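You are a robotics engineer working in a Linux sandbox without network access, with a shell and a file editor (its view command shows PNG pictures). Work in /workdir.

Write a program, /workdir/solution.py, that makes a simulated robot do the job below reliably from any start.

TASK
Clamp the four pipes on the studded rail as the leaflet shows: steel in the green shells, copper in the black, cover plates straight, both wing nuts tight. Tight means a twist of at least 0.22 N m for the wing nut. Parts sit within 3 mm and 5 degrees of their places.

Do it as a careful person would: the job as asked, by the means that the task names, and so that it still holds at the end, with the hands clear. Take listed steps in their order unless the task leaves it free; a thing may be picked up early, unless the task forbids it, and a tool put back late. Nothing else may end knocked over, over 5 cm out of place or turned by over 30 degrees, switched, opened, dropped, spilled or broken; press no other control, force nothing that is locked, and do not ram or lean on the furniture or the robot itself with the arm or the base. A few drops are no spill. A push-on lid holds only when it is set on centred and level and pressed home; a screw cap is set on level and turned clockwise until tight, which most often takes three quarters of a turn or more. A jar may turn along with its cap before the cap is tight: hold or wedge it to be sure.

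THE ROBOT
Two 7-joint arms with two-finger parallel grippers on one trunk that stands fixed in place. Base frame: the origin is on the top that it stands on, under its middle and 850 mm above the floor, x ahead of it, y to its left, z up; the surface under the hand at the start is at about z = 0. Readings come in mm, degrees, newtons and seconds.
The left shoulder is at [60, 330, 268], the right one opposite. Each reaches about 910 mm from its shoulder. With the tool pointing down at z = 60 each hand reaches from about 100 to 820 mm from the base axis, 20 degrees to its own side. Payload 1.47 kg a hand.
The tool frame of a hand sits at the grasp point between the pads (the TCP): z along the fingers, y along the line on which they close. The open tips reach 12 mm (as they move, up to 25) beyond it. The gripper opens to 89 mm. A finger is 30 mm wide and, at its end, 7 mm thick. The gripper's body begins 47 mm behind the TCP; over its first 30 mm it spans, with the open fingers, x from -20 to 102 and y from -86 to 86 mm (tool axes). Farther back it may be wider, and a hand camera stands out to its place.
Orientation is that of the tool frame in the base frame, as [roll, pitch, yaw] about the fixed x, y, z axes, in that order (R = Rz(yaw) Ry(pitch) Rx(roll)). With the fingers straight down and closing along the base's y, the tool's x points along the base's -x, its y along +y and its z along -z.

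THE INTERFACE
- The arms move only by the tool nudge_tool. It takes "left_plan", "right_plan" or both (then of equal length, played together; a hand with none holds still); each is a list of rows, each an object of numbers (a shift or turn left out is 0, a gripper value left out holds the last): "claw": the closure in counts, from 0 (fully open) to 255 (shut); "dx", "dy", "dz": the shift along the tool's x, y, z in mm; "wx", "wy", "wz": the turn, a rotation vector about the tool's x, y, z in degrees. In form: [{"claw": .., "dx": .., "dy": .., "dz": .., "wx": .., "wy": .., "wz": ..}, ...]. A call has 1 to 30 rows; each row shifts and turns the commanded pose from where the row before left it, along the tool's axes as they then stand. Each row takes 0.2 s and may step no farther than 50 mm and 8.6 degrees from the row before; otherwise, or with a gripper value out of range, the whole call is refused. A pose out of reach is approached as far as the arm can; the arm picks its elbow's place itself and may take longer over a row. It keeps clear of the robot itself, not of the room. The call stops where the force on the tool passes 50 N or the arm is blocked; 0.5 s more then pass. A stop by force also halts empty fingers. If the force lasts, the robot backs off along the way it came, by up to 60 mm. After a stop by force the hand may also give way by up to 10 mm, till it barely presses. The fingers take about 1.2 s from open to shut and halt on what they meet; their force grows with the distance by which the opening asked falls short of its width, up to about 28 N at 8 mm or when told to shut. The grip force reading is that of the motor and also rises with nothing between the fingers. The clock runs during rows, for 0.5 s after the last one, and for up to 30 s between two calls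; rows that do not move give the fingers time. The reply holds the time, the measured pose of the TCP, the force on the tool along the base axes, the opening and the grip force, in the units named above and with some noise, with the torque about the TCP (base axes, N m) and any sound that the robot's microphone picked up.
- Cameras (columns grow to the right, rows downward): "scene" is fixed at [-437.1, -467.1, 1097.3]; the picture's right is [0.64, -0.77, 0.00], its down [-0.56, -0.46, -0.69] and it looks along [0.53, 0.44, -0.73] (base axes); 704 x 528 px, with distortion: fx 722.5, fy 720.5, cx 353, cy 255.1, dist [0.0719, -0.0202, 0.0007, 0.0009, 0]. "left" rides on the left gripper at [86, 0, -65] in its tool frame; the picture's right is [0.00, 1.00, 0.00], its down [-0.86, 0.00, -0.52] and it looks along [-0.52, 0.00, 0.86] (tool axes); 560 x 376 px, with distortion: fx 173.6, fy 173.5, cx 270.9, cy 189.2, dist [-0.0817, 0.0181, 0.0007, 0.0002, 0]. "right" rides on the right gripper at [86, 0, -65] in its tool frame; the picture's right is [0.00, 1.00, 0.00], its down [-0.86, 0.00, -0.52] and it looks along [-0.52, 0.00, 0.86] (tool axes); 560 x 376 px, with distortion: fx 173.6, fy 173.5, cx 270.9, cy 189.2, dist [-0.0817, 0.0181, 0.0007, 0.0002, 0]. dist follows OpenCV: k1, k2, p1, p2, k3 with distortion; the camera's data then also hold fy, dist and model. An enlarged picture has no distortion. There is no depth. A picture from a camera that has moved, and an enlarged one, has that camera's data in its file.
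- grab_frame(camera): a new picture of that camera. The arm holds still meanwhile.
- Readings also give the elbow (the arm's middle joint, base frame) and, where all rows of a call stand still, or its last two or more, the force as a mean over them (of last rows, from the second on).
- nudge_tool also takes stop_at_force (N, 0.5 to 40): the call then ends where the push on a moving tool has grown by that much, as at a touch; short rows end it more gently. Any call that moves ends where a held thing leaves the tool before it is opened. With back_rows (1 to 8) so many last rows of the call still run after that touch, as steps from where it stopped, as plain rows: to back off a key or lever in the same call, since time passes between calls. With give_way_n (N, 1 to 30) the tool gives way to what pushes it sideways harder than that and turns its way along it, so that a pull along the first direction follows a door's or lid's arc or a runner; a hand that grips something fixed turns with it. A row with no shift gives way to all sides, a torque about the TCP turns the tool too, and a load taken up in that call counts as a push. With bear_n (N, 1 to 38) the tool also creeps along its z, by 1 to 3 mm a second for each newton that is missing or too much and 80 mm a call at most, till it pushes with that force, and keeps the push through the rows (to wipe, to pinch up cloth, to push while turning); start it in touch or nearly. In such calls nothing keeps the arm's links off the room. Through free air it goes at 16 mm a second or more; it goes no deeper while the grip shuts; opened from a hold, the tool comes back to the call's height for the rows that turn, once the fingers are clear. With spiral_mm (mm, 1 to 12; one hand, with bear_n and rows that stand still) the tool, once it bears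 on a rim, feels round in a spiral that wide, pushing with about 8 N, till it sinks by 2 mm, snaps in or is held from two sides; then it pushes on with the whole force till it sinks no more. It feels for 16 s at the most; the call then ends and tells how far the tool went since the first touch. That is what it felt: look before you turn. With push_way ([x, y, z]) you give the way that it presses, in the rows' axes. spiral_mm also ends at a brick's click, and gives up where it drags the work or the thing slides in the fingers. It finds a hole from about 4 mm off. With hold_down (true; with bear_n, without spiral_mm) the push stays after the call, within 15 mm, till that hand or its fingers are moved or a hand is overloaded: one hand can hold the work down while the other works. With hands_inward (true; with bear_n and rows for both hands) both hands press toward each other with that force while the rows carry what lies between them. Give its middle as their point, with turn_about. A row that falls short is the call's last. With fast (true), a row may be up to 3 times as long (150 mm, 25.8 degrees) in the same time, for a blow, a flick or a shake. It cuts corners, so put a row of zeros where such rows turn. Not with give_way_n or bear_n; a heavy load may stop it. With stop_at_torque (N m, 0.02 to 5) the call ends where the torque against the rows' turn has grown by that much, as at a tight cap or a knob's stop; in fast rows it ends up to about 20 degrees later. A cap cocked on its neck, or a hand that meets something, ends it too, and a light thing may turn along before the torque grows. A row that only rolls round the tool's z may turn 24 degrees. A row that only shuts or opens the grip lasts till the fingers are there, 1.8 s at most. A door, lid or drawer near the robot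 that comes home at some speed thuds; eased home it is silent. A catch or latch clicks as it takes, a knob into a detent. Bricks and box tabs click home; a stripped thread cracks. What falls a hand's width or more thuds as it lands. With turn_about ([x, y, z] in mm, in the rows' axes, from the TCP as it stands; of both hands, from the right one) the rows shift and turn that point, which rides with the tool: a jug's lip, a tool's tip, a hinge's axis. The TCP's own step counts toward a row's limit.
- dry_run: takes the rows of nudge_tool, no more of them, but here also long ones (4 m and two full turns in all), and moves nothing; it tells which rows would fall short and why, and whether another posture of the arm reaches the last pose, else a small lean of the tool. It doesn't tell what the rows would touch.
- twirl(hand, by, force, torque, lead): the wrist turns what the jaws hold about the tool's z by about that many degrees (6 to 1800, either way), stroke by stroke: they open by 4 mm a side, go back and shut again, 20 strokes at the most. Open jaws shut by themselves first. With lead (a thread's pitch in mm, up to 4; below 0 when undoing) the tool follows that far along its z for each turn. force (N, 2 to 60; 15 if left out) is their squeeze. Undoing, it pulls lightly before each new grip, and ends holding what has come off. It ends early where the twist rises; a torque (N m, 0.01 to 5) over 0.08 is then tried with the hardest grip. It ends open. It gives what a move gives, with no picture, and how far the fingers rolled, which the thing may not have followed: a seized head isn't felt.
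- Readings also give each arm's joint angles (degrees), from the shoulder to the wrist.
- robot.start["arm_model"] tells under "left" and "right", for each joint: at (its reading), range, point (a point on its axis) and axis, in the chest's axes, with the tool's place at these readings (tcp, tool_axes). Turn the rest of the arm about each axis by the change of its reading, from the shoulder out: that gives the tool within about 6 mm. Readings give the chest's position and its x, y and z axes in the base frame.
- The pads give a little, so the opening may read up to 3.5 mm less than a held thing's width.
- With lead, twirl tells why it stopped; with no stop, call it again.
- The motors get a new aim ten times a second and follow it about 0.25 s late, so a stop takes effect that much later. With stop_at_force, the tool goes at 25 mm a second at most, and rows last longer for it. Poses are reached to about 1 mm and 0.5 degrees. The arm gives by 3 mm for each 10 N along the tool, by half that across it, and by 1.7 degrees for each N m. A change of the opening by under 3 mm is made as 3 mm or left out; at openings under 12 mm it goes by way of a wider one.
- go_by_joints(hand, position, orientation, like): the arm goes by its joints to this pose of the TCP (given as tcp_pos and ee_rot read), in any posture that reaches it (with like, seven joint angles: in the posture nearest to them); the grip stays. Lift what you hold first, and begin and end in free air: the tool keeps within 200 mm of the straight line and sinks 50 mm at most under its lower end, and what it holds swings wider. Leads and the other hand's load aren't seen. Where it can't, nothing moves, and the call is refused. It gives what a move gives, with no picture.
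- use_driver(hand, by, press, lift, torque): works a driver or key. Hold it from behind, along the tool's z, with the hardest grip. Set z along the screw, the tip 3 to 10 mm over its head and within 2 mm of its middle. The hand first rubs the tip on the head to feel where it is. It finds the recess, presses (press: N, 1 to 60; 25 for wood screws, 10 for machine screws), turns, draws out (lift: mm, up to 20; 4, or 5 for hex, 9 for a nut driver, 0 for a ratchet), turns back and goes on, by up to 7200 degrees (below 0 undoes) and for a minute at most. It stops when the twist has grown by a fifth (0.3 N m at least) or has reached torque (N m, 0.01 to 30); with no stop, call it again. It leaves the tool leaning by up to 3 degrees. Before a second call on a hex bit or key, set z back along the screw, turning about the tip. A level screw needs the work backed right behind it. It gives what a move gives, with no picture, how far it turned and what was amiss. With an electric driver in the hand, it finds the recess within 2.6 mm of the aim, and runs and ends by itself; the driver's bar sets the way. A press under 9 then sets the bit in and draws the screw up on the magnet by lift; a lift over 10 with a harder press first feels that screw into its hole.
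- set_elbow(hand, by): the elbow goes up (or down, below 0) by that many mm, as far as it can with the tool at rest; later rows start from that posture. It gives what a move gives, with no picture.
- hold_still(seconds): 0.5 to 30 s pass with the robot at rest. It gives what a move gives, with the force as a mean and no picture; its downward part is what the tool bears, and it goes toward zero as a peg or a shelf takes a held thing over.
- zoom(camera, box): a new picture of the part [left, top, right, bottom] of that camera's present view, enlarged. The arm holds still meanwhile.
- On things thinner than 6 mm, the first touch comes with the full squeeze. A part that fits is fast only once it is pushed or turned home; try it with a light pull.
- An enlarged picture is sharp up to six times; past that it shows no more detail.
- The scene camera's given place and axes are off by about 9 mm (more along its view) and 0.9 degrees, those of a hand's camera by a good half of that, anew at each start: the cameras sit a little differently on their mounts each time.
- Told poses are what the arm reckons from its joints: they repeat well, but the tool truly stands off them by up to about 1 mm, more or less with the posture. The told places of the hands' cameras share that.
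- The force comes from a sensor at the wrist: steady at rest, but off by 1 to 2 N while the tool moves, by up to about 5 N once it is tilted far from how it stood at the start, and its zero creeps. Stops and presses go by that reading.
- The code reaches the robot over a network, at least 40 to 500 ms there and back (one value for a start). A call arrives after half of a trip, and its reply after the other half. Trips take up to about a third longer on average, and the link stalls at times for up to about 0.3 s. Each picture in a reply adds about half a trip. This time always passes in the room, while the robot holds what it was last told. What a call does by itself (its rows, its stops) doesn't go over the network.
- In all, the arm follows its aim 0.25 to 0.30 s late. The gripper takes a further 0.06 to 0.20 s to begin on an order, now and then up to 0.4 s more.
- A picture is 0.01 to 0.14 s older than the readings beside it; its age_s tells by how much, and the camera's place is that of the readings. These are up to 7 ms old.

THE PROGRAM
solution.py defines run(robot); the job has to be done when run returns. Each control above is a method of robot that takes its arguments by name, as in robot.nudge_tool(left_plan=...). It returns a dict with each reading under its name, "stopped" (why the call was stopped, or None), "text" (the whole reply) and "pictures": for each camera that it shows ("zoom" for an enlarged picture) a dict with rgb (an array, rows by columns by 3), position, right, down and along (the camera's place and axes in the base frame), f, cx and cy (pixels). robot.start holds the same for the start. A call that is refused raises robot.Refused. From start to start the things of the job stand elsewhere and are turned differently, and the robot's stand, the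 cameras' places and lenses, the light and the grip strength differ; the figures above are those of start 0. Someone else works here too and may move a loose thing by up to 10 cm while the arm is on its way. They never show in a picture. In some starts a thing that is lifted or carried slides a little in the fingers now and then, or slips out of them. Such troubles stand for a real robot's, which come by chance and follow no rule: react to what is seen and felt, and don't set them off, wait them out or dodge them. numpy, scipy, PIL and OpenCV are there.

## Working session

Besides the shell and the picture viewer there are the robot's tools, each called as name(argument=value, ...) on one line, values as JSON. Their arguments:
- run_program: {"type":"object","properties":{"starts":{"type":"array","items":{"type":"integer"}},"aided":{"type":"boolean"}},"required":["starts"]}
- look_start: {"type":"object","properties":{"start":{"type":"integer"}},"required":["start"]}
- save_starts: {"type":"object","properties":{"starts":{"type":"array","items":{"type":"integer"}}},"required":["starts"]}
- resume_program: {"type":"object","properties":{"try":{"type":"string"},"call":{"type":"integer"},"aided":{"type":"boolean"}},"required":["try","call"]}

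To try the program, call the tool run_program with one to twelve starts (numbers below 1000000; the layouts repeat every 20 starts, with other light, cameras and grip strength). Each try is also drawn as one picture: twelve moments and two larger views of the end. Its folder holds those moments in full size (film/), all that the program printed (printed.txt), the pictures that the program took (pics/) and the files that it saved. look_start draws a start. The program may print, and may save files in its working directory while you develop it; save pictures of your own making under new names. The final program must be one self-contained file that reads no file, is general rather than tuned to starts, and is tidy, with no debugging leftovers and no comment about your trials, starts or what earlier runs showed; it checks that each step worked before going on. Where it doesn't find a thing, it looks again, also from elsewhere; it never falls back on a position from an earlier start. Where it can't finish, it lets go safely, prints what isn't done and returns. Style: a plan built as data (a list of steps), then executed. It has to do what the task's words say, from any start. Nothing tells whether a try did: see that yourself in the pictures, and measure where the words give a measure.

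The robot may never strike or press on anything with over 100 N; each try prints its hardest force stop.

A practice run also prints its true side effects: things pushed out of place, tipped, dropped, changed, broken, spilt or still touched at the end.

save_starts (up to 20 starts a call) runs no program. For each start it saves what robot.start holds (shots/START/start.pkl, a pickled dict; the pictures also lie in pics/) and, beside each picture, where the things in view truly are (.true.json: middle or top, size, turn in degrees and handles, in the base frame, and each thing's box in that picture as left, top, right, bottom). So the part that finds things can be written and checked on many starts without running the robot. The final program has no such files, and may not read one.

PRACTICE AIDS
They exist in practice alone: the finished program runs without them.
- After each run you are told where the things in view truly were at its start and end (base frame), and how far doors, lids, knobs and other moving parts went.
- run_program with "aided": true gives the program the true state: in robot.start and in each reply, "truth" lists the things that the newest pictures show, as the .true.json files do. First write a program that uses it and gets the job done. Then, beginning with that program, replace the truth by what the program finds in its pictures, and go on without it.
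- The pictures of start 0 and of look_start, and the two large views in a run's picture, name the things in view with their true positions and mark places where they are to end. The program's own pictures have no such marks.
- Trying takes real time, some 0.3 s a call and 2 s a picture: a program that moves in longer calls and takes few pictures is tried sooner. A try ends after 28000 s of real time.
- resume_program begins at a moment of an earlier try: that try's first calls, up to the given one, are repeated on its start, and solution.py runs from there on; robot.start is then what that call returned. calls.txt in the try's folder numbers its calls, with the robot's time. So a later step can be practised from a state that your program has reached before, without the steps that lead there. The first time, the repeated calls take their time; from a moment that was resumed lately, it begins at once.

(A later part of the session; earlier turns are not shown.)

```bash
cd /workdir && cat src/c_shapes.py src/d_hand.py
```

```text
# ---------------------------------------------------------------- shapes

def arc(x, y, radius, first=0, last=360, count=25):
    angles = np.radians(np.linspace(first, last, count))[:count - (last - first == 360)]
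    return list(np.c_[x + radius * np.cos(angles), y + radius * np.sin(angles)])


def rectangle(x0, y0, x1, y1):
    return [(x0, y0), (x1, y0), (x1, y1), (x0, y1)]


class Prism:
    """An outline drawn out along its frame's z, from low to high."""
    CELL = 0.25

    def __init__(self, outline, low, high, frame=np.eye(4)):
        outline = np.array(outline, float)
        if cv2.contourArea(outline.astype(np.float32), True) < 0:
            outline = outline[::-1]
        self.outline, self.low, self.high, self.frame = outline, low, high, frame
        self.rings = [apply(frame, np.c_[outline, np.full(len(outline), z)]) for z in (low, high)]
        self.origin = outline.min(0) - 1
        self.mask = np.zeros(((np.ptp(outline, axis=0) + 2) / self.CELL).astype(int)[::-1], np.uint8)
        cv2.fillPoly(self.mask, [np.round((outline - self.origin) / self.CELL).astype(np.int32)], 1)

    def holds(self, points):
        local = apply(inverse(self.frame), points.reshape(-1, 3))
        cell = np.clip((local[:, :2] - self.origin) / self.CELL + 0.5, 0, np.array(self.mask.shape[::-1]) - 1).astype(int)
        within = (self.mask[cell[:, 1], cell[:, 0]] > 0) & (local[:, 2] > self.low) & (local[:, 2] < self.high)
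        return within.reshape(points.shape[:-1])

    def edges(self):
        """Each edge as its ends, the normals of the two faces that meet there, and whether it is sharp."""
        (lower, upper), axis = self.rings, self.frame[:3, 2]
        sides = unit(np.cross(np.roll(lower, -1, 0) - lower, axis))
        for i, side in enumerate(sides):
            following = (i + 1) % len(sides)
            yield lower[i], lower[following], side, -axis, True
            yield upper[i], upper[following], side, axis, True
            yield lower[i], upper[i], side, sides[i - 1], angle(side, sides[i - 1]) > 50


class Shape:
    """Prisms put together, and further edges on them."""

    def __init__(self, prisms, edges=(), spacing=1.5):
        self.prisms, self.spacing = prisms, spacing
        samples = []
        for a, b, first, second, sharp in [edge for prism in prisms for edge in prism.edges()] + list(edges):
            count = max(1, round(np.linalg.norm(b - a) / spacing))
            samples += [np.r_[a + (b - a) * (i + 0.5) / count, unit(b - a), first, second, sharp] for i in range(count)]
        samples = np.array(samples, float)
        samples = samples[~self.holds(samples[:, :3] + 0.5 * unit(samples[:, 6:9] + samples[:, 9:12]))]
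        self.points, self.ways, self.first, self.second = np.split(samples[:, :12], 4, 1)
        self.sharp = samples[:, 12] > 0
        self.corners = np.vstack([ring for prism in prisms for ring in prism.rings] or [self.points])
        self.half = np.abs(self.corners).max(0)

    def holds(self, points):
        return np.any([np.zeros(points.shape[:-1], bool)] + [prism.holds(points) for prism in self.prisms], 0)


def mark(outline, z, facing, closed=True):
    """The edges of an outline on a level face that looks up (1) or down (-1)."""
    line = np.array([(x, y, z) for x, y in outline + outline[:closed]], float)
    return [(a, b, facing * UP, facing * UP, True) for a, b in zip(line, line[1:])]


def bore(radius, half_depth, middle=0.0):
    """The two mouths of a hole along z."""
    return [edge for side in (1, -1) for edge in mark(arc(0, 0, radius, count=17), middle + side * half_depth, side)]


UPRIGHT = turn(x=90)    # the frame of an outline in x and z


def shell_shape(length, height, groove_x, groove_radius):
    top = height / 2
    rim = np.degrees(np.arcsin(0.5 / groove_radius))
    grooves = [p for x in (groove_x, -groove_x) for p in arc(x, top + 0.5, groove_radius, -rim, rim - 180, 13)]
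    outline = [(-length / 2, top), (-length / 2, -top), (length / 2, -top), (length / 2, top)] + grooves
    return Shape([Prism(outline, -15, 15, UPRIGHT)], bore(5.2, top))


def nut_shape():
    wing = np.array([(7.3, 1.3), (12, 2.6), (19.5, 10.3), (20.4, 12.8), (19.8, 17.5), (18.5, 20), (16, 20.9),
                     (12.2, 20), (11, 18.8), (7.3, 10.5)]) - (0, 10.45)
    return Shape([Prism(arc(0, 0, 8), -10.45, 0.05)] + [Prism(wing * (side, 1), -1.9, 1.9, UPRIGHT) for side in (1, -1)],
                 bore(4.1, 5.25, -5.2), spacing=1.0)


# ---------------------------------------------------------------- parts and the ways to hold them

@dataclass(eq=False)
class Grip:
    pose: np.ndarray        # the tool in the part's frame
    width: float
    cost: float
    final: bool             # whether the part may be mounted in this grip


def list_grips(shape, axis, width, headings, offsets, depths, final=True):
    """The grips that close along one of the shape's axes, without meeting anything wider."""
    closing = np.eye(3)[axis]
    others = np.delete(np.arange(3), axis)
    grid = np.zeros((1, 3))
    for other in others:
        steps = np.arange(-shape.half[other] + 0.25, shape.half[other], 0.5 if shape.half[other] < 25 else 1.0)
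        grid = (grid[:, None] + np.outer(steps, np.eye(3)[other])).reshape(-1, 3)
    faces = [grid[shape.holds(grid + side * closing * (width / 2 - 0.3))] for side in (1, -1)]
    wider = grid[shape.holds(grid + closing * (width / 2 + 1)) | shape.holds(grid - closing * (width / 2 + 1))]
    for heading, offset, depth in itertools.product(headings, offsets, depths):
        along = twist([0, 0, 0, *closing * heading])[:3, :3] @ -np.eye(3)[others[1]]
        across = np.cross(closing, along)
        under = [face[np.abs(face @ across - offset) < 15] for face in faces]
        if min(map(len, under)) == 0:
            continue
        tip = max((face @ along).min() for face in under) + depth
        held = min((face[face @ along < tip] for face in under), key=len)
        if ((np.abs(wider @ across - offset) < 17) & (wider @ along < tip + 1)).any() or tip - (grid @ along).min() > 55:
            continue
        bite = np.minimum(tip - held @ along, 16 - np.abs(held @ across - offset))
        cost = 8 / min(bite.max(), 7.5) + 4 / (np.ptp(held @ across) + 4) + np.linalg.norm(held.mean(0)) / 20 + abs(offset) / 20
        for side in (1, -1):
            pose = shift(*offset * across + (tip - finger_reach(width)) * along)
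            pose[:3, :3] = np.transpose([side * across, side * closing, along])
            yield Grip(pose, width, cost + 0.4 * (width > 50) + (width > 75), final)


@dataclass(eq=False)
class Kind:
    name: str
    colour: str
    shape: Shape
    grips: list
    rests: list             # the turns in which it can lie
    twins: list             # the turns that leave it as it was
    solids: list = None

    def __post_init__(self):
        half = self.shape.half
        self.solids = self.solids or [box(-half, half)]
        radius = max(half.min(), 6.0)
        spans = np.maximum(half - radius, 0)
        places = [np.linspace(-span, span, int(np.ceil(1.5 * span / radius)) + 1) for span in spans]
        self.balls = np.array([(*centre, radius * 1.2) for centre in itertools.product(*places)])


ALL_ROUND, HALF_TURN = range(0, 360, 15), [np.eye(4), turn(z=180)]


def shell_kind(colour, *sizes):
    shape = shell_shape(*sizes)
    grips = [grip for axis in range(3) for grip in list_grips(
        shape, axis, 2 * shape.half[axis], ALL_ROUND, (0, 10, -10, 22, -22), (5.2, 6.6, 9, 12, 17))]
    return Kind(colour + ' shell', colour, shape, grips, [np.eye(4), turn(x=180), turn(x=90), turn(y=90)], HALF_TURN)


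def pipe_kind(metal, diameter):
    radius = diameter / 2
    shape = Shape([Prism(arc(0, 0, radius), -110, 110, turn(y=90))], spacing=2.5)
    grips = list(list_grips(shape, 1, diameter, (0, 15, -15, 30, -30), (0, 15, -15, 30, -30), (8, 10)))
    half = np.array([110, radius * 0.95, radius * 0.35])
    return Kind(metal + ' pipe', metal, shape, grips, [np.eye(4)], HALF_TURN,
                [box(-half, half, turn(x=roll)) for roll in range(0, 180, 45)])


def plate_kind():
    shape = Shape([Prism(rectangle(-33, -15, 33, 15), -2.5, 2.5)], bore(4.5, 2.5))
    grips = [grip for axis in (0, 1) for grip in list_grips(shape, axis, 2 * shape.half[axis], (0, 180), (0, 10, -10), (3.7, 4.6))]
    return Kind('cover plate', 'steel', shape, grips, [np.eye(4)], HALF_TURN + [turn(x=180), turn(y=180)])


def nut_kind():
    shape = nut_shape()
    by_tips = list(list_grips(shape, 0, 40.4, ALL_ROUND, (0, 7, -7, 10, -10), (6, 7.5, 8.7), final=False))
    grips = [*by_tips, *list_grips(shape, 1, 3.8, (0,), (0,), (9,)),
             *list_grips(shape, 2, 20.9, ALL_ROUND, (0, 6, -6), (6, 8, 12), final=False)]
    return Kind('wing nut', 'brass', shape, grips, [np.eye(4), turn(x=90), turn(x=180)], HALF_TURN)


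GREEN, BLACK = shell_kind('green', 82, 18, 24, 12.7), shell_kind('black', 68, 14.5, 20, 9.2)
STEEL, COPPER = pipe_kind('steel', 25), pipe_kind('copper', 18)
PLATE, NUT = plate_kind(), nut_kind()


@dataclass(eq=False)
class Part:
    kind: Kind
    pose: np.ndarray
    placed: bool = False

    def solids(self):
        return [(self.pose @ pose, half) for pose, half in self.kind.solids]


# ---------------------------------------------------------------- the fixture, seen from the middle of the rail's foot

STUD_Y, STUD_TIP, BOARD_TOP, SEAT = 62.5, 195.0, 12.0, 115.0
TABLE = box((-1000, -2000, -100), (2000, 2000, 0))
BOARD = box((-105, -425, 0), (285, 417, BOARD_TOP))
BLOCKS = [box((130, y - 12, 0), (180, y + 12, 21)) for y in (-265, -330)]


def rail_shape():
    """The rail's top, with its middle at the rail's foot."""
    studs = [Prism(arc(0, y, 4), SEAT, STUD_TIP) for y in (-STUD_Y, STUD_Y)]
    plates = [Prism(rectangle(-42, y - 20, 42, y + 20), 112, SEAT) for y in (-STUD_Y, STUD_Y)]
    marks = mark(arc(0, 0, 9.5), 112, 1)
    for side in (1, -1):
        marks += mark([(-7, 40 * side), (-7, 27 * side), (7, 27 * side), (7, 40 * side)], 112, 1, closed=False)
        marks += mark([(-40, 100 * side), (40, 100 * side)], 112, 1, closed=False)
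    return Shape(studs + plates, marks)


def finger_shape(gap):
    """The outer edges of the fingers' ends as the hand's camera sees them, in the tool's frame."""
    x, y, z = np.eye(3)
    edges = [((16, 6.63, -5), (16, 6.63, -28), x, y), ((16, 2.5, -3.35), (16, 6, -3.35), x, z),
             ((10, 0.4, -1.15), (-10, 0.4, -1.15), -y, z), ((-16.15, 0.4, -5), (-16.15, 0.4, -23), -y, -x),
             ((5.1, 13.5, -11), (5.1, 13.5, -28), x, y), ((5.1, 9.5, -9.5), (5.1, 12.5, -9.5), x, z)]
    tip = np.array([0, gap / 2, finger_reach(gap)])
    return Shape([], [((tip + a) * side, (tip + b) * side, first * side, second * side, False)
                      for a, b, first, second in edges for side in ((1, 1, 1), (1, -1, 1))], spacing=0.6)


RAIL = rail_shape()
FIXTURE = [
    BOARD, *BLOCKS, box((-50, -100, 0), (50, 100, SEAT)),
    *[box((-4, y - 4, SEAT), (4, y + 4, STUD_TIP)) for y in (-STUD_Y, STUD_Y)],
    *[box((-30, y - 20, SEAT), (30, y + 20, 120)) for y in (-STUD_Y, STUD_Y)],
    *[box((95, y - 7, 0), (285, y + 7, 66)) for y in (-198, 198)], box((95, -210, 62), (285, 210, 74)),
    box((0, -212, -14), (302, 212, 1), shift(96, 0, 73) @ turn(y=-60)), box((170, -210, 62), (285, 210, 170)),
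    *[box((x - 12, 222, 0), (x + 12, 424, 40)) for x in (-15, 125)],
    box((305, -900, 0), (450, 900, 105)), box((-150, -900, 0), (450, -525, 70)), box((-150, -900, 0), (450, -640, 260)),
    box((-150, 490, 0), (450, 900, 80)), box((50, 540, 0), (450, 900, 260)), box((450, -1500, 0), (600, 1500, 1500))]

# ---------------------------------------------------------------- arms

GAPS, CLAWS = [0, 4, 7.9, 18.8, 30, 37, 54.1, 71.9, 88.8], [255, 245, 230, 200, 170, 150, 100, 50, 0]
WIDE_OPEN = GAPS[-1]
JOINT_WEIGHTS = np.array([1.0, 1.0, 0.8, 0.8, 0.6, 0.6, 0.35])
USUAL_POSTURE = np.array([0.0, -20.0, 0.0, 120.0, 0.0, 80.0, 0.0])
PARKED = np.array([56.0, -36.0, -50.0, 98.0, -27.0, 105.0, 0.0])
FIXED_BY_HABIT = np.array([0.2, 0.4, 0.4, 0.2, 0.5, 0.3, 0.0])


def between(a, b, count):
    """Poses on the straight way from a to b, without a itself."""
    six = untwist(inverse(a) @ b)
    return [a @ twist(six * (i + 1) / count) for i in range(count)]


class Cell:
    """The robot and what it knows of the bench."""

    def __init__(self, robot):
        self.robot, self.reading = robot, robot.start
        self.random = np.random.default_rng(0)
        self.rail, self.parts = None, []
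        self.hands = [Hand(self, side) for side in ('right', 'left')]

    def call(self, control, **arguments):
        try:
            reply = getattr(self.robot, control)(**arguments)
        except self.robot.Refused as refusal:
            raise Trouble(f'{control} was refused: {refusal}') from refusal
        if 'left_tcp_pos' in reply:
            self.reading = reply
        return reply

    def solids(self, without=None):
        """All that stands on the bench, except what is carried."""
        absent = [without] + [hand.load for hand in self.hands]
        fixed = [] if self.rail is None else [(self.rail @ pose, half) for pose, half in FIXTURE]
        return [TABLE, MAST_FOOT] + fixed + [solid for part in self.parts if part not in absent for solid in part.solids()]

    def ground(self, point):
        """The height of the board or the table under a point."""
        local = apply(inverse(self.rail @ BOARD[0]), point)
        return np.where((np.abs(local[..., :2]) < BOARD[1][:2]).all(-1), BOARD_TOP, 0.0)


class Hand:
    """An arm with its gripper."""

    def __init__(self, cell, side):
        self.cell, self.side = cell, side
        start = cell.robot.start
        self.chain = Chain(start['arm_model'][side], shift(*start['chest position']), side == 'left')
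        self.aim, self.camera = self.pose, CAMERA
        self.load, self.load_pose = None, None      # the part in the fingers, and its pose in the tool's frame

    def read(self, name):
        return np.array(self.cell.reading[f'{self.side}_{name}'], float)

    @property
    def pose(self):
        pose = shift(*self.read('tcp_pos'))
        pose[:3, :3] = Rotation.from_euler('xyz', self.read('ee_rot'), degrees=True).as_matrix()
        return pose

    @property
    def joints(self):
        return self.read('joint angles')

    @property
    def gap(self):
        return float(self.read('finger_gap'))

    @property
    def other(self):
        return next(hand for hand in self.cell.hands if hand is not self)

    def body(self):
        """The gripper and its load as balls in the tool's frame."""
        balls = gripper_balls(self.gap)
        if self.load:
            carried = self.load.kind.balls
            balls = np.vstack([balls, np.c_[apply(self.load_pose, carried[:, :3]), carried[:, 3]]])
        return balls

    def balls(self, joints, body):
        """The arm and a body on its tool, for each posture, as centres and radii."""
        arm, tools = self.chain.balls(joints)
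        return np.concatenate([arm, apply(tools, body[:, :3])], 1), np.r_[self.chain.ball_radius, body[:, 3]]

    def room(self, joints, body, other_joints=PARKED):
        """For each posture, how far the arm is from the bench, the mast, the other arm and itself."""
        centres, radii = self.balls(joints, body)
        its_centres, its_radii = self.other.balls(other_joints[None], self.other.body())
        link = np.r_[self.chain.ball_link, np.full(len(body), 7)]
        moving, far, near = link > 1, link > 4, link < 3
        return np.min([(distance_to_boxes(centres[:, moving], self.cell.solids()) - radii[moving]).min(1),
                       distance_between_balls(centres, radii, its_centres[0], its_radii + 12),
                       distance_between_balls(centres[:, moving], radii[moving], MAST_BALLS[:, :3], MAST_BALLS[:, 3]),
                       distance_between_balls(centres[:, far], radii[far], centres[:, near], radii[near])], 0)

    def postures(self, poses, body, margin=0.0):
        """Costs and postures at the first pose from which the tool can go on through the others, best first."""
        seeds = np.vstack([self.joints, self.joints + self.cell.random.normal(0, 30, (11, 7)),
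                           USUAL_POSTURE + self.cell.random.normal(0, 45, (28, 7))])
        first, able = self.chain.solve(poses[0], seeds)
        first = joints = first[able & (self.chain.slack(first) > 8)]
        worst = np.full(len(first), 40.0)
        for pose in poses:
            if not len(first):
                return []
            following, able = self.chain.solve(pose, joints)
            room = self.room(following, body) - margin
            slack = self.chain.slack(following) - 8
            able &= (np.abs(following - joints).max(1) < 60) & (slack > 0) & (room > 0)
            first, joints, worst = first[able], following[able], np.minimum(worst, np.minimum(room, 2 * slack))[able]
        cost = (np.linalg.norm((first - self.joints) * JOINT_WEIGHTS, axis=1) / 2 - 2.5 * worst
                + np.linalg.norm((first - USUAL_POSTURE) * FIXED_BY_HABIT, axis=1))
        return [(cost[i], first[i]) for i in np.argsort(cost)]

    def route(self, goal, margin=18.0):
        """Postures that lead to the goal along free, straight ways in the joints; None if none is found."""
        body, nodes, known = self.body(), [self.joints, goal], {}
        ends = np.minimum(self.room(np.array(nodes), body, self.other.joints) - 1, margin)
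        end_points = self.chain.balls(np.array(nodes))[1][:, :3, 3]

        def free(joints):
            away = np.linalg.norm(self.chain.balls(joints)[1][:, None, :3, 3] - end_points, axis=2)
            return self.room(joints, body, self.other.joints) > np.minimum((ends + 0.15 * away).min(1), margin)

        def way_is_free(i, j):
            if (i, j) not in known:
                count = int(np.abs((nodes[i] - nodes[j]) * JOINT_WEIGHTS).max() / 1.5) + 3
                known[i, j] = known[j, i] = free(np.linspace(nodes[i], nodes[j], count)).all()
            return known[i, j]

        for spread in (None, 0, 15, 30, 45):
            if spread is not None:
                extra = self.way_points(nodes[0], goal, spread)
                nodes += list(extra[free(extra)]) if len(extra) else []
            lengths = np.linalg.norm((np.array(nodes)[:, None] - np.array(nodes)) * JOINT_WEIGHTS, axis=2) + 15
            queue, reached = [(0.0, 0.0, [0])], set()
            while queue:
                _, length, path = heapq.heappop(queue)
                if path[-1] in reached or (len(path) > 1 and not way_is_free(*path[-2:])):
                    continue
                if path[-1] == 1:
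                    return [nodes[i] for i in path]
                reached.add(path[-1])
                for i in set(range(len(nodes))) - reached:
                    total = length + lengths[path[-1], i]
                    heapq.heappush(queue, (total + lengths[i, 1] * (i != 1), total, path + [i]))
        return None

    def way_points(self, start, goal, spread):
        """Postures between two others, with the tool raised, scattered by so many degrees."""
        found = []
        for share, rise in itertools.product((0, 0.33, 0.67, 1), (70, 160, 280)):
            seed = start + share * (goal - start) + self.cell.random.normal(0, spread, 7)
            joints, able = self.chain.solve(shift(z=rise) @ self.chain.tool(seed), [seed])
            found += list(joints[able & (self.chain.slack(joints) > 8)])
        return np.array(found)

    def travel(self, poses):
        """Goes through free air to the first pose, in a posture that suits the others too."""
        self.other.park()
        self.go_to([joints for _, joints in self.postures(poses, gripper_balls(self.gap))[:4]])

    def park(self):
        if np.abs(self.joints - PARKED).max() > 10:
            self.go_to([PARKED])

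    def go_to(self, postures):
        """Takes up the first of these postures to which there is a free way."""
        way = next(filter(None, map(self.route, postures)), None)
        if way is None:
            raise Trouble(f'the {self.side} arm finds no free way')
        for start, end in zip(way, way[1:]):
            self.swing(start, end)

    def swing(self, start, end):
        """Goes straight in the joints, in stages that keep the tool near its own straight line."""
        points = self.chain.balls(np.linspace(start, end, 9))[1][:, :3, 3]
        bulge = np.linalg.norm(points - np.linspace(points[0], points[-1], 9), axis=1).max()
        if bulge > 120 or points[:, 2].min() < points[[0, -1], 2].min() - 30:
            self.swing(start, (start + end) / 2)
            self.swing((start + end) / 2, end)
            return
        self.aim = self.chain.tool(end)
        reply = self.cell.call('go_by_joints', hand=self.side, position=self.aim[:3, 3].tolist(), like=end.tolist(),
                               orientation=Rotation.from_matrix(self.aim[:3, :3]).as_euler('xyz', degrees=True).tolist())
        self.arrive(reply)

    def arrive(self, reply):
        distance, degrees = apart(self.aim, self.pose)
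        if reply['stopped'] or distance > 4 or degrees > 3:
            self.aim = self.pose
            raise Trouble(f'the {self.side} arm did not get there: {reply["stopped"] or "it fell short"}')

    def nudge(self, rows, **options):
        return self.cell.call('nudge_tool', **{f'{self.side}_plan': rows}, **options)

    def rows(self, goal, step):
        distance, degrees = apart(self.aim, goal)
        poses = [self.aim] + between(self.aim, goal, int(np.clip(max(distance / step, degrees / 7), 0, 29)) + 1)
        return [dict(zip(('dx', 'dy', 'dz', 'wx', 'wy', 'wz'), untwist(inverse(a) @ b).tolist())) for a, b in zip(poses, poses[1:])]

    def glide(self, goal, step=25.0):
        """Goes straight to a pose."""
        rows, self.aim = self.rows(goal, step), goal
        self.arrive(self.nudge(rows))

    def feel(self, goal, force=4.0, step=4.0):
        """Goes slowly toward a pose, and tells whether a touch ended the way."""
        touched = bool(self.nudge(self.rows(goal, step), stop_at_force=force)['stopped'])
        self.aim = self.pose if touched else goal
        return touched

    def press(self, way, force, rows=3, **options):
        """Bears along a direction of the base frame."""
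        self.nudge([{}] * rows, bear_n=force, push_way=(way @ self.aim[:3, :3]).tolist(), **options)
        self.aim = self.pose

    def open(self, gap):
        if abs(gap - self.gap) > 2:
            self.nudge([{'claw': round(float(np.interp(gap, GAPS, CLAWS)))}])

    def shut(self):
        self.nudge([{'claw': 255}])
```

```bash
cd /workdir && cat src/e1_view.py src/e2_fit.py src/f_choose.py
```

```text
# ---------------------------------------------------------------- pictures

CAMERA = shift(86, 0, -65) @ turn(y=-31.24) @ turn(z=90)      # the hand camera in the tool's frame, as built
BINS = 8                # the directions into which edges are sorted


def blur(image, sigma):
    return cv2.GaussianBlur(image, (0, 0), sigma)


def sample(image, pixels):
    flat = pixels.reshape(1, -1, 2) if pixels.ndim == 2 else pixels
    values = cv2.remap(image, flat.astype(np.float32), None, cv2.INTER_LINEAR, borderMode=cv2.BORDER_REPLICATE)
    return values[0] if pixels.ndim == 2 else values


class View:
    """An enlarged picture from a hand's camera."""

    def __init__(self, picture, hand):
        self.hand, self.tool, self.gap = hand, hand.pose, hand.gap
        self.rgb, self.focal, self.centre = picture['rgb'], picture['f'], np.array([picture['cx'], picture['cy']])
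        self.size = np.array(self.rgb.shape[1::-1])
        self.smooth = blur(self.rgb.astype(np.float32), 1.0)
        self.tone = np.log(self.smooth + 30)
        self.cache = {}

    @property
    def camera(self):
        return self.tool @ self.hand.camera

    def pixels(self, points):
        """Where points of the camera's frame show."""
        return points[..., :2] / np.maximum(points[..., 2:], 1.0) * self.focal + self.centre

    def where(self, points):
        """Where points of the base frame show."""
        return self.pixels(apply(inverse(self.camera), points))

    def shows(self, pixels, border=2):
        return ((pixels > border) & (pixels < self.size - 1 - border)).all(-1)

    def point(self, pixel, height):
        """The point at this height that shows at a pixel."""
        ray = self.camera[:3, :3] @ np.r_[(pixel - self.centre) / self.focal, 1]
        return self.camera[:3, 3] + ray * (height - self.camera[2, 3]) / ray[2]

    def scale(self, point):
        """Pixels for each mm at a point of the base frame."""
        return self.focal / max(apply(inverse(self.camera), point)[2], 1.0)

    def likeness(self, colour):
        """How much each pixel looks like a colour, from 0 to 1."""
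        if colour not in self.cache:
            self.cache[colour] = colour_likeness(self.smooth, colour)
        return self.cache[colour]

    def edges(self):
        """For each direction, how clearly a sharp edge runs across it at each pixel, from 0 to 1."""
        if 'edges' not in self.cache:
            across, down = (cv2.Sobel(self.tone, cv2.CV_32F, *order) / 8 for order in ((1, 0), (0, 1)))
            xx, xy, yy = (blur((a * b).sum(2), 0.7) for a, b in ((across, across), (across, down), (down, down)))
            grain = np.sqrt(np.percentile(xx + yy, 30))
            maps = []
            for heading in np.arange(BINS) * np.pi / BINS:
                c, s = np.cos(heading), np.sin(heading)
                power = np.maximum(xx * c * c + 2 * xy * c * s + yy * s * s, 0).astype(np.float32)
                ridge = np.maximum(np.sqrt(power) - 0.8 * blur(np.sqrt(power), 3.5) - grain, 0)
                maps.append(np.minimum(ridge / 0.025, 1) * (power / (xx + yy + 1e-9)) ** 2)
            self.cache['edges'] = np.array(maps, np.float32)
        return self.cache['edges']

    def fingers(self):
        """The fingers as solids."""
        y, z = self.gap / 2, finger_reach(self.gap)
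        pieces = [((-16.5, y, -40), (16.5, y + 7, z)), ((-7, y, -40), (7, y + 14, z - 8)), ((-20, y - 2, -60), (22, y + 30, z - 36))]
        return [box(np.multiply(low, (1, side, 1)), np.multiply(high, (1, side, 1)), self.tool) for low, high in pieces for side in (1, -1)]


def colour_likeness(rgb, colour):
    red, green, blue = np.moveaxis(rgb, -1, 0) + 8
    light = rgb.mean(-1) + 8
    warmth = (red - blue) / (red + blue)
    if colour == 'green':
        likeness = ((green - np.maximum(red, blue)) / green - 0.06) / 0.12
    elif colour == 'black':
        likeness = np.minimum((0.75 - light / np.percentile(light, 70)) / 0.2, (0.24 - np.abs(warmth)) / 0.08)
        likeness = np.minimum(likeness, 1 - colour_likeness(rgb, 'green'))
    elif colour == 'brass':
        likeness = np.minimum((warmth - 0.1) / 0.1, (green / red - 0.6) / 0.1)
    elif colour == 'copper':
        likeness = np.minimum((warmth - 0.1) / 0.1, (0.75 - green / red) / 0.1)
    elif colour == 'wood':
        likeness = (warmth - 0.15) / 0.15
    else:
        likeness = np.minimum((0.22 - np.abs(warmth)) / 0.1, 1 - colour_likeness(rgb, 'green'))
    return np.clip(likeness, 0, 1).astype(np.float32)


def hidden_by(solids, eye, points):
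    """Which points one of the solids hides from the eye."""
    hidden = np.zeros(len(points), bool)
    for pose, half in solids:
        back = inverse(pose)
        start = apply(back, eye)
        ways = apply(back, points) - start + 1e-9
        first, second = (-half - start) / ways, (half - start) / ways
        enter, leave = np.minimum(first, second).max(1), np.maximum(first, second).min(1)
        hidden |= (enter < leave) & (leave > 0) & (enter < 1 - 1.5 / np.linalg.norm(ways, axis=1))
    return hidden


def snap(hand, points, margin):
    """A view that holds these points of the base frame, with a margin round them."""
    lens = hand.cell.robot.start['pictures'][hand.side]
    size = np.array(lens['rgb'].shape[1::-1], float)
    local = apply(inverse(hand.pose @ hand.camera), np.reshape(points, (-1, 3)))
    local = (local[:, None] + margin * np.array([(1, 0, 0), (-1, 0, 0), (0, 1, 0), (0, -1, 0)])).reshape(-1, 3)
    local[:, :2] = np.clip(local[:, :2] / np.maximum(local[:, 2:], 1), -1.7, 1.7)
    local[:, 2] = 1
    matrix = np.array([[lens['f'], 0, lens['cx']], [0, lens['fy'], lens['cy']], [0, 0, 1]])
    raw = cv2.projectPoints(local, np.zeros(3), np.zeros(3), matrix, np.array(lens['dist'], float))[0][:, 0]
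    half = size / 2 * np.clip((np.ptp(raw, axis=0) / size).max(), 1 / 6, 0.9)
    middle = np.clip((raw.min(0) + raw.max(0)) / 2, half, size - half)
    frame = np.round(np.r_[middle - half, middle + half]).astype(int).tolist()
    return View(hand.cell.call('zoom', camera=hand.side, box=frame)['pictures']['zoom'], hand)


def go_to_see(hand, point, distance, slants, unlike=None, without=None):
    """Takes the camera to the nearest free place with a clear sight of a point, from another side than `unlike`."""
    solids, options = hand.cell.solids(without), []
    for yaw, bearing, slant in itertools.product(range(0, 360, 30), (0, 45, -45, 90, -90), slants):
        way = apply(turn(z=yaw + bearing) @ turn(y=-slant), UP)
        tool = turn(z=yaw) @ DOWN
        tool[:3, 3] = point + distance * way - apply(tool, hand.camera[:3, 3])
        if unlike is None or angle(way, unlike - point) > 28:
            options.append((sum(apart(hand.pose, tool)) + 3 * (slant - slants[0]) ** 2 / 10 + abs(bearing) / 3, tool, way))
    tools = np.array([tool for _, tool, _ in options])
    reaches = np.arange(45, distance, 15.0)
    rays = point + reaches[:, None] * np.array([way for _, _, way in options])[:, None]
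    hidden = np.maximum(25 * (1 - reaches / distance) - distance_to_boxes(rays, solids), 0).max(1)
    costs = np.array([cost for cost, _, _ in options]) + 30 * hidden + 1e4 * (finger_room(solids, tools, [hand.gap]) < 25)
    for i in np.argsort(costs)[:25]:
        if costs[i] < 1e4 and hand.postures([tools[i]], hand.body(), margin=15):
            hand.travel([tools[i]])
            return True
    return False

# ---------------------------------------------------------------- fitting shapes to pictures

class Outline:
    """The edges of a shape that show in a view, when it has a pose (local) in the camera's frame."""

    def __init__(self, view, shape, local, solids=(), every=1):
        rays = unit(inverse(local)[:3, 3] - shape.points)
        first, second = (rays * shape.first).sum(1), (rays * shape.second).sum(1)
        chosen = np.flatnonzero((first * second < 0) | (shape.sharp & (first > 0) & (second > 0)))[::every]
        points, rays, ways = shape.points[chosen], rays[chosen], shape.ways[chosen]
        bulge, outward = unit(shape.first[chosen] + shape.second[chosen]), np.cross(ways, rays)
        weights = np.linalg.norm(outward, axis=1) * shape.spacing * every
        outward = unit(outward) * np.where((outward * bulge).sum(1) < 0, -1, 1)[:, None]
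        march = rays[:, None] * np.geomspace(0.7, 2 * shape.half.max(), 14)[:, None]
        rim = (first * second < 0)[chosen] & ~shape.holds((points + 0.8 * outward)[:, None] - march).any(1)
        seen = apply(local, points)
        pixels = view.pixels(seen)
        along, out = (view.pixels(apply(local, points + 0.2 * way)) - pixels for way in (ways, outward))
        normals = unit(along[:, ::-1] * (1, -1))
        normals *= np.where((normals * out).sum(1) < 0, -1, 1)[:, None]
        keep = ~shape.holds((points + 0.5 * bulge)[:, None] + march).any(1)
        self.length = weights[keep].sum()
        if solids:
            keep &= view.shows(pixels) & ~hidden_by(solids, view.camera[:3, 3], apply(view.camera, seen))
        self.view, self.points, self.pixels, self.normals = view, points[keep], pixels[keep], normals[keep]
        self.rim, self.weights, self.scales = rim[keep], weights[keep], view.focal / np.maximum(seen[keep, 2], 1)
        self.bins = np.round(np.arctan2(*self.normals.T[::-1]) * BINS / np.pi).astype(int) % BINS

    def contrast(self, colour, pixels, steps):
        """The likeness to a colour a step inside and a step outside the edge."""
        likeness = self.view.likeness(colour)
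        return sample(likeness, pixels - steps), sample(likeness, pixels + steps)

    def matches(self, colour, reach):
        """For each point, the pixel within reach that is likeliest its edge, and how much that counts."""
        span = np.maximum(reach * self.scales, 2.0)
        steps = span[:, None] * np.linspace(-1, 1, int(np.clip(4 * span.max(), 9, 61)) | 1)
        line = self.pixels[:, None] + steps[..., None] * self.normals[:, None]
        across, along = self.normals[:, None], self.normals[:, None, ::-1] * (1, -1)
        slope = sum(sample(self.view.tone, line + 0.7 * across + k * along) - sample(self.view.tone, line - 0.7 * across + k * along)
                    for k in (-1.5, 0, 1.5))
        strength = np.linalg.norm(slope, axis=2) / 4.2
        merit = np.sqrt(np.minimum(strength, 0.15)) * np.exp(-0.7 * (steps / span[:, None]) ** 2)
        if colour:
            inner, outer = self.contrast(colour, line, across * np.maximum(0.8 * self.scales, 2)[:, None, None])
            merit *= np.where(self.rim[:, None], 0.4 + 0.3 * inner + np.maximum(inner - outer, 0), 1)
        peaks = (strength[:, 1:-1] > strength[:, :-2]) & (strength[:, 1:-1] >= strength[:, 2:])
        rows, best = np.arange(len(steps)), np.argmax(merit[:, 1:-1] * peaks, 1) + 1
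        before, peak, after = (strength[rows, best + k] for k in (-1, 0, 1))
        fine = np.clip(0.5 * (before - after) / np.minimum(before - 2 * peak + after, -1e-9), -0.5, 0.5)
        offsets = steps[rows, best] + fine * (steps[:, 1] - steps[:, 0])
        weights = self.weights * peaks.any(1) * np.clip((peak - 0.008) / 0.04, 0, 1)
        return self.pixels + offsets[:, None] * self.normals, weights

    def evidence(self, colour):
        """How many mm of edge speak for the shape being there, less those that speak against it."""
        if not len(self.points):
            return 0.0
        steps = np.maximum(0.6 * self.scales, 1.0)[:, None, None] * np.linspace(-1, 1, 5)[:, None]
        line = np.clip(np.round(self.pixels[:, None] + steps * self.normals[:, None]), 0, self.view.size - 1).astype(int)
        merit = self.view.edges()[self.bins[:, None], line[..., 1], line[..., 0]].max(1) - 0.35
        if colour:
            inner, outer = self.contrast(colour, self.pixels, self.normals * np.maximum(1.2 * self.scales, 2)[:, None])
            merit += self.rim * (inner - 0.4 * outer - 0.6)
        return float(merit @ self.weights)


def adjust(sights, spread, reaches):
    """The parameters with which the shapes fit their views best.

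    A sight is (view, shape, colour, solids, place); place turns the parameters into the shape's
    pose in the camera's frame. The spread tells how far from zero each parameter is likely to be.
    """
    spread = np.array(spread, float)
    values = np.zeros(len(spread))
    for reach in reaches:
        slopes, misfits, weights = [], [], []
        for view, shape, colour, solids, place in sights:
            outline = Outline(view, shape, place(values), solids, every=1 + (reach > 2))
            if not len(outline.points):
                continue
            targets, weight = outline.matches(colour, reach)
            trials = np.array([place(values + step) for step in np.vstack([0 * values, 0.01 * np.diag(spread)])])
            across = ((view.pixels(apply(trials, outline.points)) - targets) * outline.normals).sum(2) / outline.scales
            slopes.append((across[1:] - across[0]).T / 0.01)
            misfits.append(across[0])
            weights.append(weight)
        if not slopes:
            break
        slopes, misfits, weights = np.vstack(slopes), np.concatenate(misfits), np.concatenate(weights)
        step, tolerance = np.zeros(len(spread)), max(reach / 3.5, 0.25)
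        for _ in range(6):
            trust = weights / (1 + ((misfits + slopes @ step) / tolerance) ** 2) / tolerance ** 2 / 10
            step = -np.linalg.solve((slopes.T * trust) @ slopes + np.eye(len(spread)), (slopes.T * trust) @ misfits + values / spread)
        values = values + step * spread
    return values


def nudged(pose, six, axes=np.eye(4)):
    """A pose shifted along, and turned about its own middle round, the given axes."""
    frame = axes.copy()
    frame[:3, 3] = pose[:3, 3]
    return frame @ twist(six) @ inverse(frame) @ pose


def refine(views, shape, colour, pose, spread, reaches, solids=(), axes=np.eye(4)):
    """The pose near the given one that fits the views best."""
    sights = [(view, shape, colour, [*solids, *view.fingers()], lambda six, back=inverse(view.camera): back @ nudged(pose, six, axes))
              for view in views]
    return nudged(pose, adjust(sights, spread, reaches), axes)


def judge(views, shape, colour, pose, solids=()):
    """The evidence for a pose, for each mm of edge that ought to show, and in all."""
    outlines = [Outline(view, shape, inverse(view.camera) @ pose, [*solids, *view.fingers()]) for view in views]
    evidence = sum(outline.evidence(colour) for outline in outlines)
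    return evidence / (sum(max(outline.weights.sum(), 0.5 * outline.length) for outline in outlines) + 1), evidence


class Scanner:
    """A coarse map of a view, for sliding outlines over it."""

    def __init__(self, view, colour, scale, cell):
        self.view, self.shrink, self.cell = view, min(1.0, 1 / (scale * cell)), max(cell, 1 / scale)
        wide = np.ones((int(1.2 * cell * scale) * 2 + 1,) * 2, np.uint8)
        maps = [blur(cv2.dilate(edges, wide), 0.7 * cell * scale) - 0.4 for edges in view.edges()]
        likeness = view.likeness(colour)
        maps += [likeness - 0.7, 0.1 - 0.4 * likeness]
        self.maps = np.array([cv2.resize(layer, None, fx=self.shrink, fy=self.shrink, interpolation=cv2.INTER_AREA) for layer in maps])
        self.windows = {}

    def slide(self, outline, radius):
        """The best merit of an outline within a radius (mm) of where it is, and the shift in pixels that has it."""
        reach = int(radius / self.cell) + 1
        if reach not in self.windows:
            padded = np.pad(self.maps, [(0, 0)] + [(2 * reach + 1,) * 2] * 2, constant_values=-0.03)
            self.windows[reach] = np.lib.stride_tricks.sliding_window_view(padded, (2 * reach + 1,) * 2, (1, 2))
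        windows, rim = self.windows[reach], outline.rim
        steps = outline.normals[rim] * 1.8 * self.cell * outline.scales[rim, None]
        pixels = np.vstack([outline.pixels, outline.pixels[rim] - steps, outline.pixels[rim] + steps])
        layers = np.r_[outline.bins, np.repeat([BINS, BINS + 1], rim.sum())]
        weights = np.r_[outline.weights, outline.weights[rim], outline.weights[rim]].astype(np.float32)
        cells = np.clip(np.round((pixels + 0.5) * self.shrink - 0.5).astype(int) + reach + 1, 0, np.array(windows.shape[2:0:-1]) - 1)
        merits = np.tensordot(weights, windows[layers, cells[:, 1], cells[:, 0]], 1)
        row, column = np.unravel_index(np.argmax(merits), merits.shape)
        return float(merits[row, column]), np.array([column - reach, row - reach]) / self.shrink

    def place(self, shape, pose, radius, every=3):
        """The best merit of a shape when it is slid level from a pose, and the pose that has it."""
        view = self.view
        merit, pixels = self.slide(Outline(view, shape, inverse(view.camera) @ pose, every=every), radius)
        return merit, shift(*view.point(view.where(pose[:3, 3]) + pixels, pose[2, 3]) - pose[:3, 3]) @ pose

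# ---------------------------------------------------------------- choosing a grip

HOVER, LIFT = 65.0, 45.0        # how far the tool stands off before it takes a part, and how far it lifts it


@dataclass
class Carry:
    """One way to take a part and put it somewhere."""
    hand: Hand
    grip: Grip
    opening: float
    goal: np.ndarray
    final: bool


def finger_room(solids, tools, gaps, backs=(0,)):
    """How far the gripper stays from the solids at each tool pose, at these openings and distances back."""
    balls = np.vstack([gripper_balls(gap) - (0, 0, back, 0) for gap in gaps for back in backs])
    centres = apply(tools, balls[:, :3])
    middle = centres.mean((0, 1))
    reach = np.linalg.norm(centres - middle, axis=2).max() + 50
    near = [solid for solid in solids if distance_to_boxes(middle[None], [solid])[0] < reach]
    return (distance_to_boxes(centres, near) - balls[:, 3]).min(1)


def openings(width):
    return min(width + 16, WIDE_OPEN), min(width + 8, WIDE_OPEN)


def usable_grips(cell, part, grips):
    """The grips that leave room round the fingers where the part lies, as (cost, grip, opening)."""
    solids, found = cell.solids(part), []
    for width in {grip.width for grip in grips}:
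        group = [grip for grip in grips if grip.width == width and (part.pose @ grip.pose)[2, 2] < -0.45]
        if not group:
            continue
        tools = part.pose @ np.array([grip.pose for grip in group])
        shut = finger_room(solids, tools, [width])
        group, tools, shut = [grip for grip, room in zip(group, shut) if room > 0.5], tools[shut > 0.5], shut[shut > 0.5]
        for extra, opening in enumerate(openings(width) if group else ()):
            rooms = np.minimum(shut, finger_room(solids, tools, [opening], (0, 20)))
            found += [(grip.cost + 0.3 * extra + 1.5 / (room + 0.5) + 1 + tool[2, 2], grip, opening)
                      for grip, tool, room in zip(group, tools, rooms) if room > 0.5]
    return sorted(found, key=lambda entry: entry[0])


def way_in(tool):
    """The poses through which the tool takes a part."""
    return [tool @ shift(z=-HOVER), tool @ shift(z=-HOVER / 2), tool, shift(z=LIFT) @ tool]


def way_down(tool, drop):
    """The poses through which the tool sets a part down and leaves it."""
    return [shift(z=drop) @ tool, shift(z=drop / 2) @ tool, shift(z=1.5) @ tool, tool @ shift(z=-30)]


def drop_to(cell, kind, goal, final):
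    """The height above its goal from which a part is let down."""
    return STUD_TIP + 12 - (goal[2, 3] - kind.shape.half[2]) if final else 35.0


def choose_carry(cell, hand, part, usable, goals, final):
    """The best of the usable grips that also serves at one of the goals, or None."""
    solids, goals = cell.solids(part), np.array(goals)
    best, least, tried, trials = None, np.inf, set(), 0
    for cost, grip, opening in usable:
        if cost > least or trials > 40:
            break
        tools = goals @ grip.pose
        lean = 1 + tools[:, 2, 2]
        rooms = np.zeros(len(goals))
        steep = lean < (0.15 if final else 0.72)
        if steep.any():
            rooms[steep] = finger_room(solids, shift(z=0.8) @ tools[steep], [grip.width, openings(grip.width)[1]])
        costs = cost + 1.5 / (np.maximum(rooms, 0) + 1) + (15 if final else 1) * lean
        heading = tuple(np.round(grip.pose[:3, 1:3].ravel(), 1))
        choices = [i for i in np.argsort(costs) if rooms[i] > 0.5 and costs[i] < least and (heading, i) not in tried]
        if not choices or heading in tried:
            continue
        trials += 1
        taking = hand.postures(way_in(part.pose @ grip.pose), gripper_balls(opening))
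        if not taking:
            tried.add(heading)
        for i in choices[:8] if taking else ():
            tried.add((heading, i))
            setting = hand.postures(way_down(tools[i], drop_to(cell, part.kind, goals[i], final)), gripper_balls(grip.width))
            if setting and (total := costs[i] + max(taking[0][0] + setting[0][0] + 100, 0) / 600) < least:
                best, least = Carry(hand, grip, opening, goals[i], final), total
    return best


def free_spots(cell, part, hand, count=3):
    """Places on the board with room all round, where a part can be put down to be taken anew."""
    grid = apply(cell.rail, list(itertools.product(range(-60, 250, 15), range(-385, 385, 15), [BOARD_TOP])))
    others = [solid for solid in cell.solids(part) if solid[0][2, 3] > BOARD_TOP / 2 + 1]
    room = np.minimum(distance_to_boxes(grid + 6 * UP, others), distance_to_boxes(grid + 70 * UP, others) - 40)
    handy = np.linalg.norm(grid[:, :2] - (380, 0.55 * hand.chain.points[0, 1]), axis=1)
    merit = np.where(room > part.kind.shape.half[0] + 8, np.minimum(room, 75) - 0.12 * handy, -np.inf)
    spots = []
    while len(spots) < count and np.isfinite(merit.max()):
        spots.append(grid[np.argmax(merit)])
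        merit[np.linalg.norm(grid - spots[-1], axis=1) < 70] = -np.inf
    return spots


def overturn(pose, goals):
    """By how much a part has to be tipped to stand as at one of its goals."""
    return min(angle(pose[2, :3], goal[2, :3]) for goal in goals)


def plan_carry(cell, part, goals):
    """A carry to one of the goals, or else to a free spot where the part lies better."""
    kind = part.kind
    usable = usable_grips(cell, part, kind.grips)
    hands = cell.hands[::-1] if part.pose[1, 3] > 190 else cell.hands
    for hand in hands:
        if carry := choose_carry(cell, hand, part, [entry for entry in usable if entry[1].final], goals, True):
            return carry
    upright, on_side = ([rest @ twin for rest in kind.rests for twin in kind.twins[:2]
                         if abs(overturn(rest @ twin, goals) - tipped) < 1] for tipped in (0, 90))
    nearly_upright = [turn(x=tilt) @ upright[0] for tilt in (17, -17)]
    for rests, hand in itertools.product((upright[:1], nearly_upright, on_side), hands):
        stops = [shift(*spot - UP * apply(rest, kind.shape.corners)[:, 2].min()) @ turn(z=yaw) @ rest
                 for spot in free_spots(cell, part, hand) for rest in rests for yaw in range(0, 360, 45)]
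        if stops and (carry := choose_carry(cell, hand, part, usable, stops, False)):
            return carry
    return None
```

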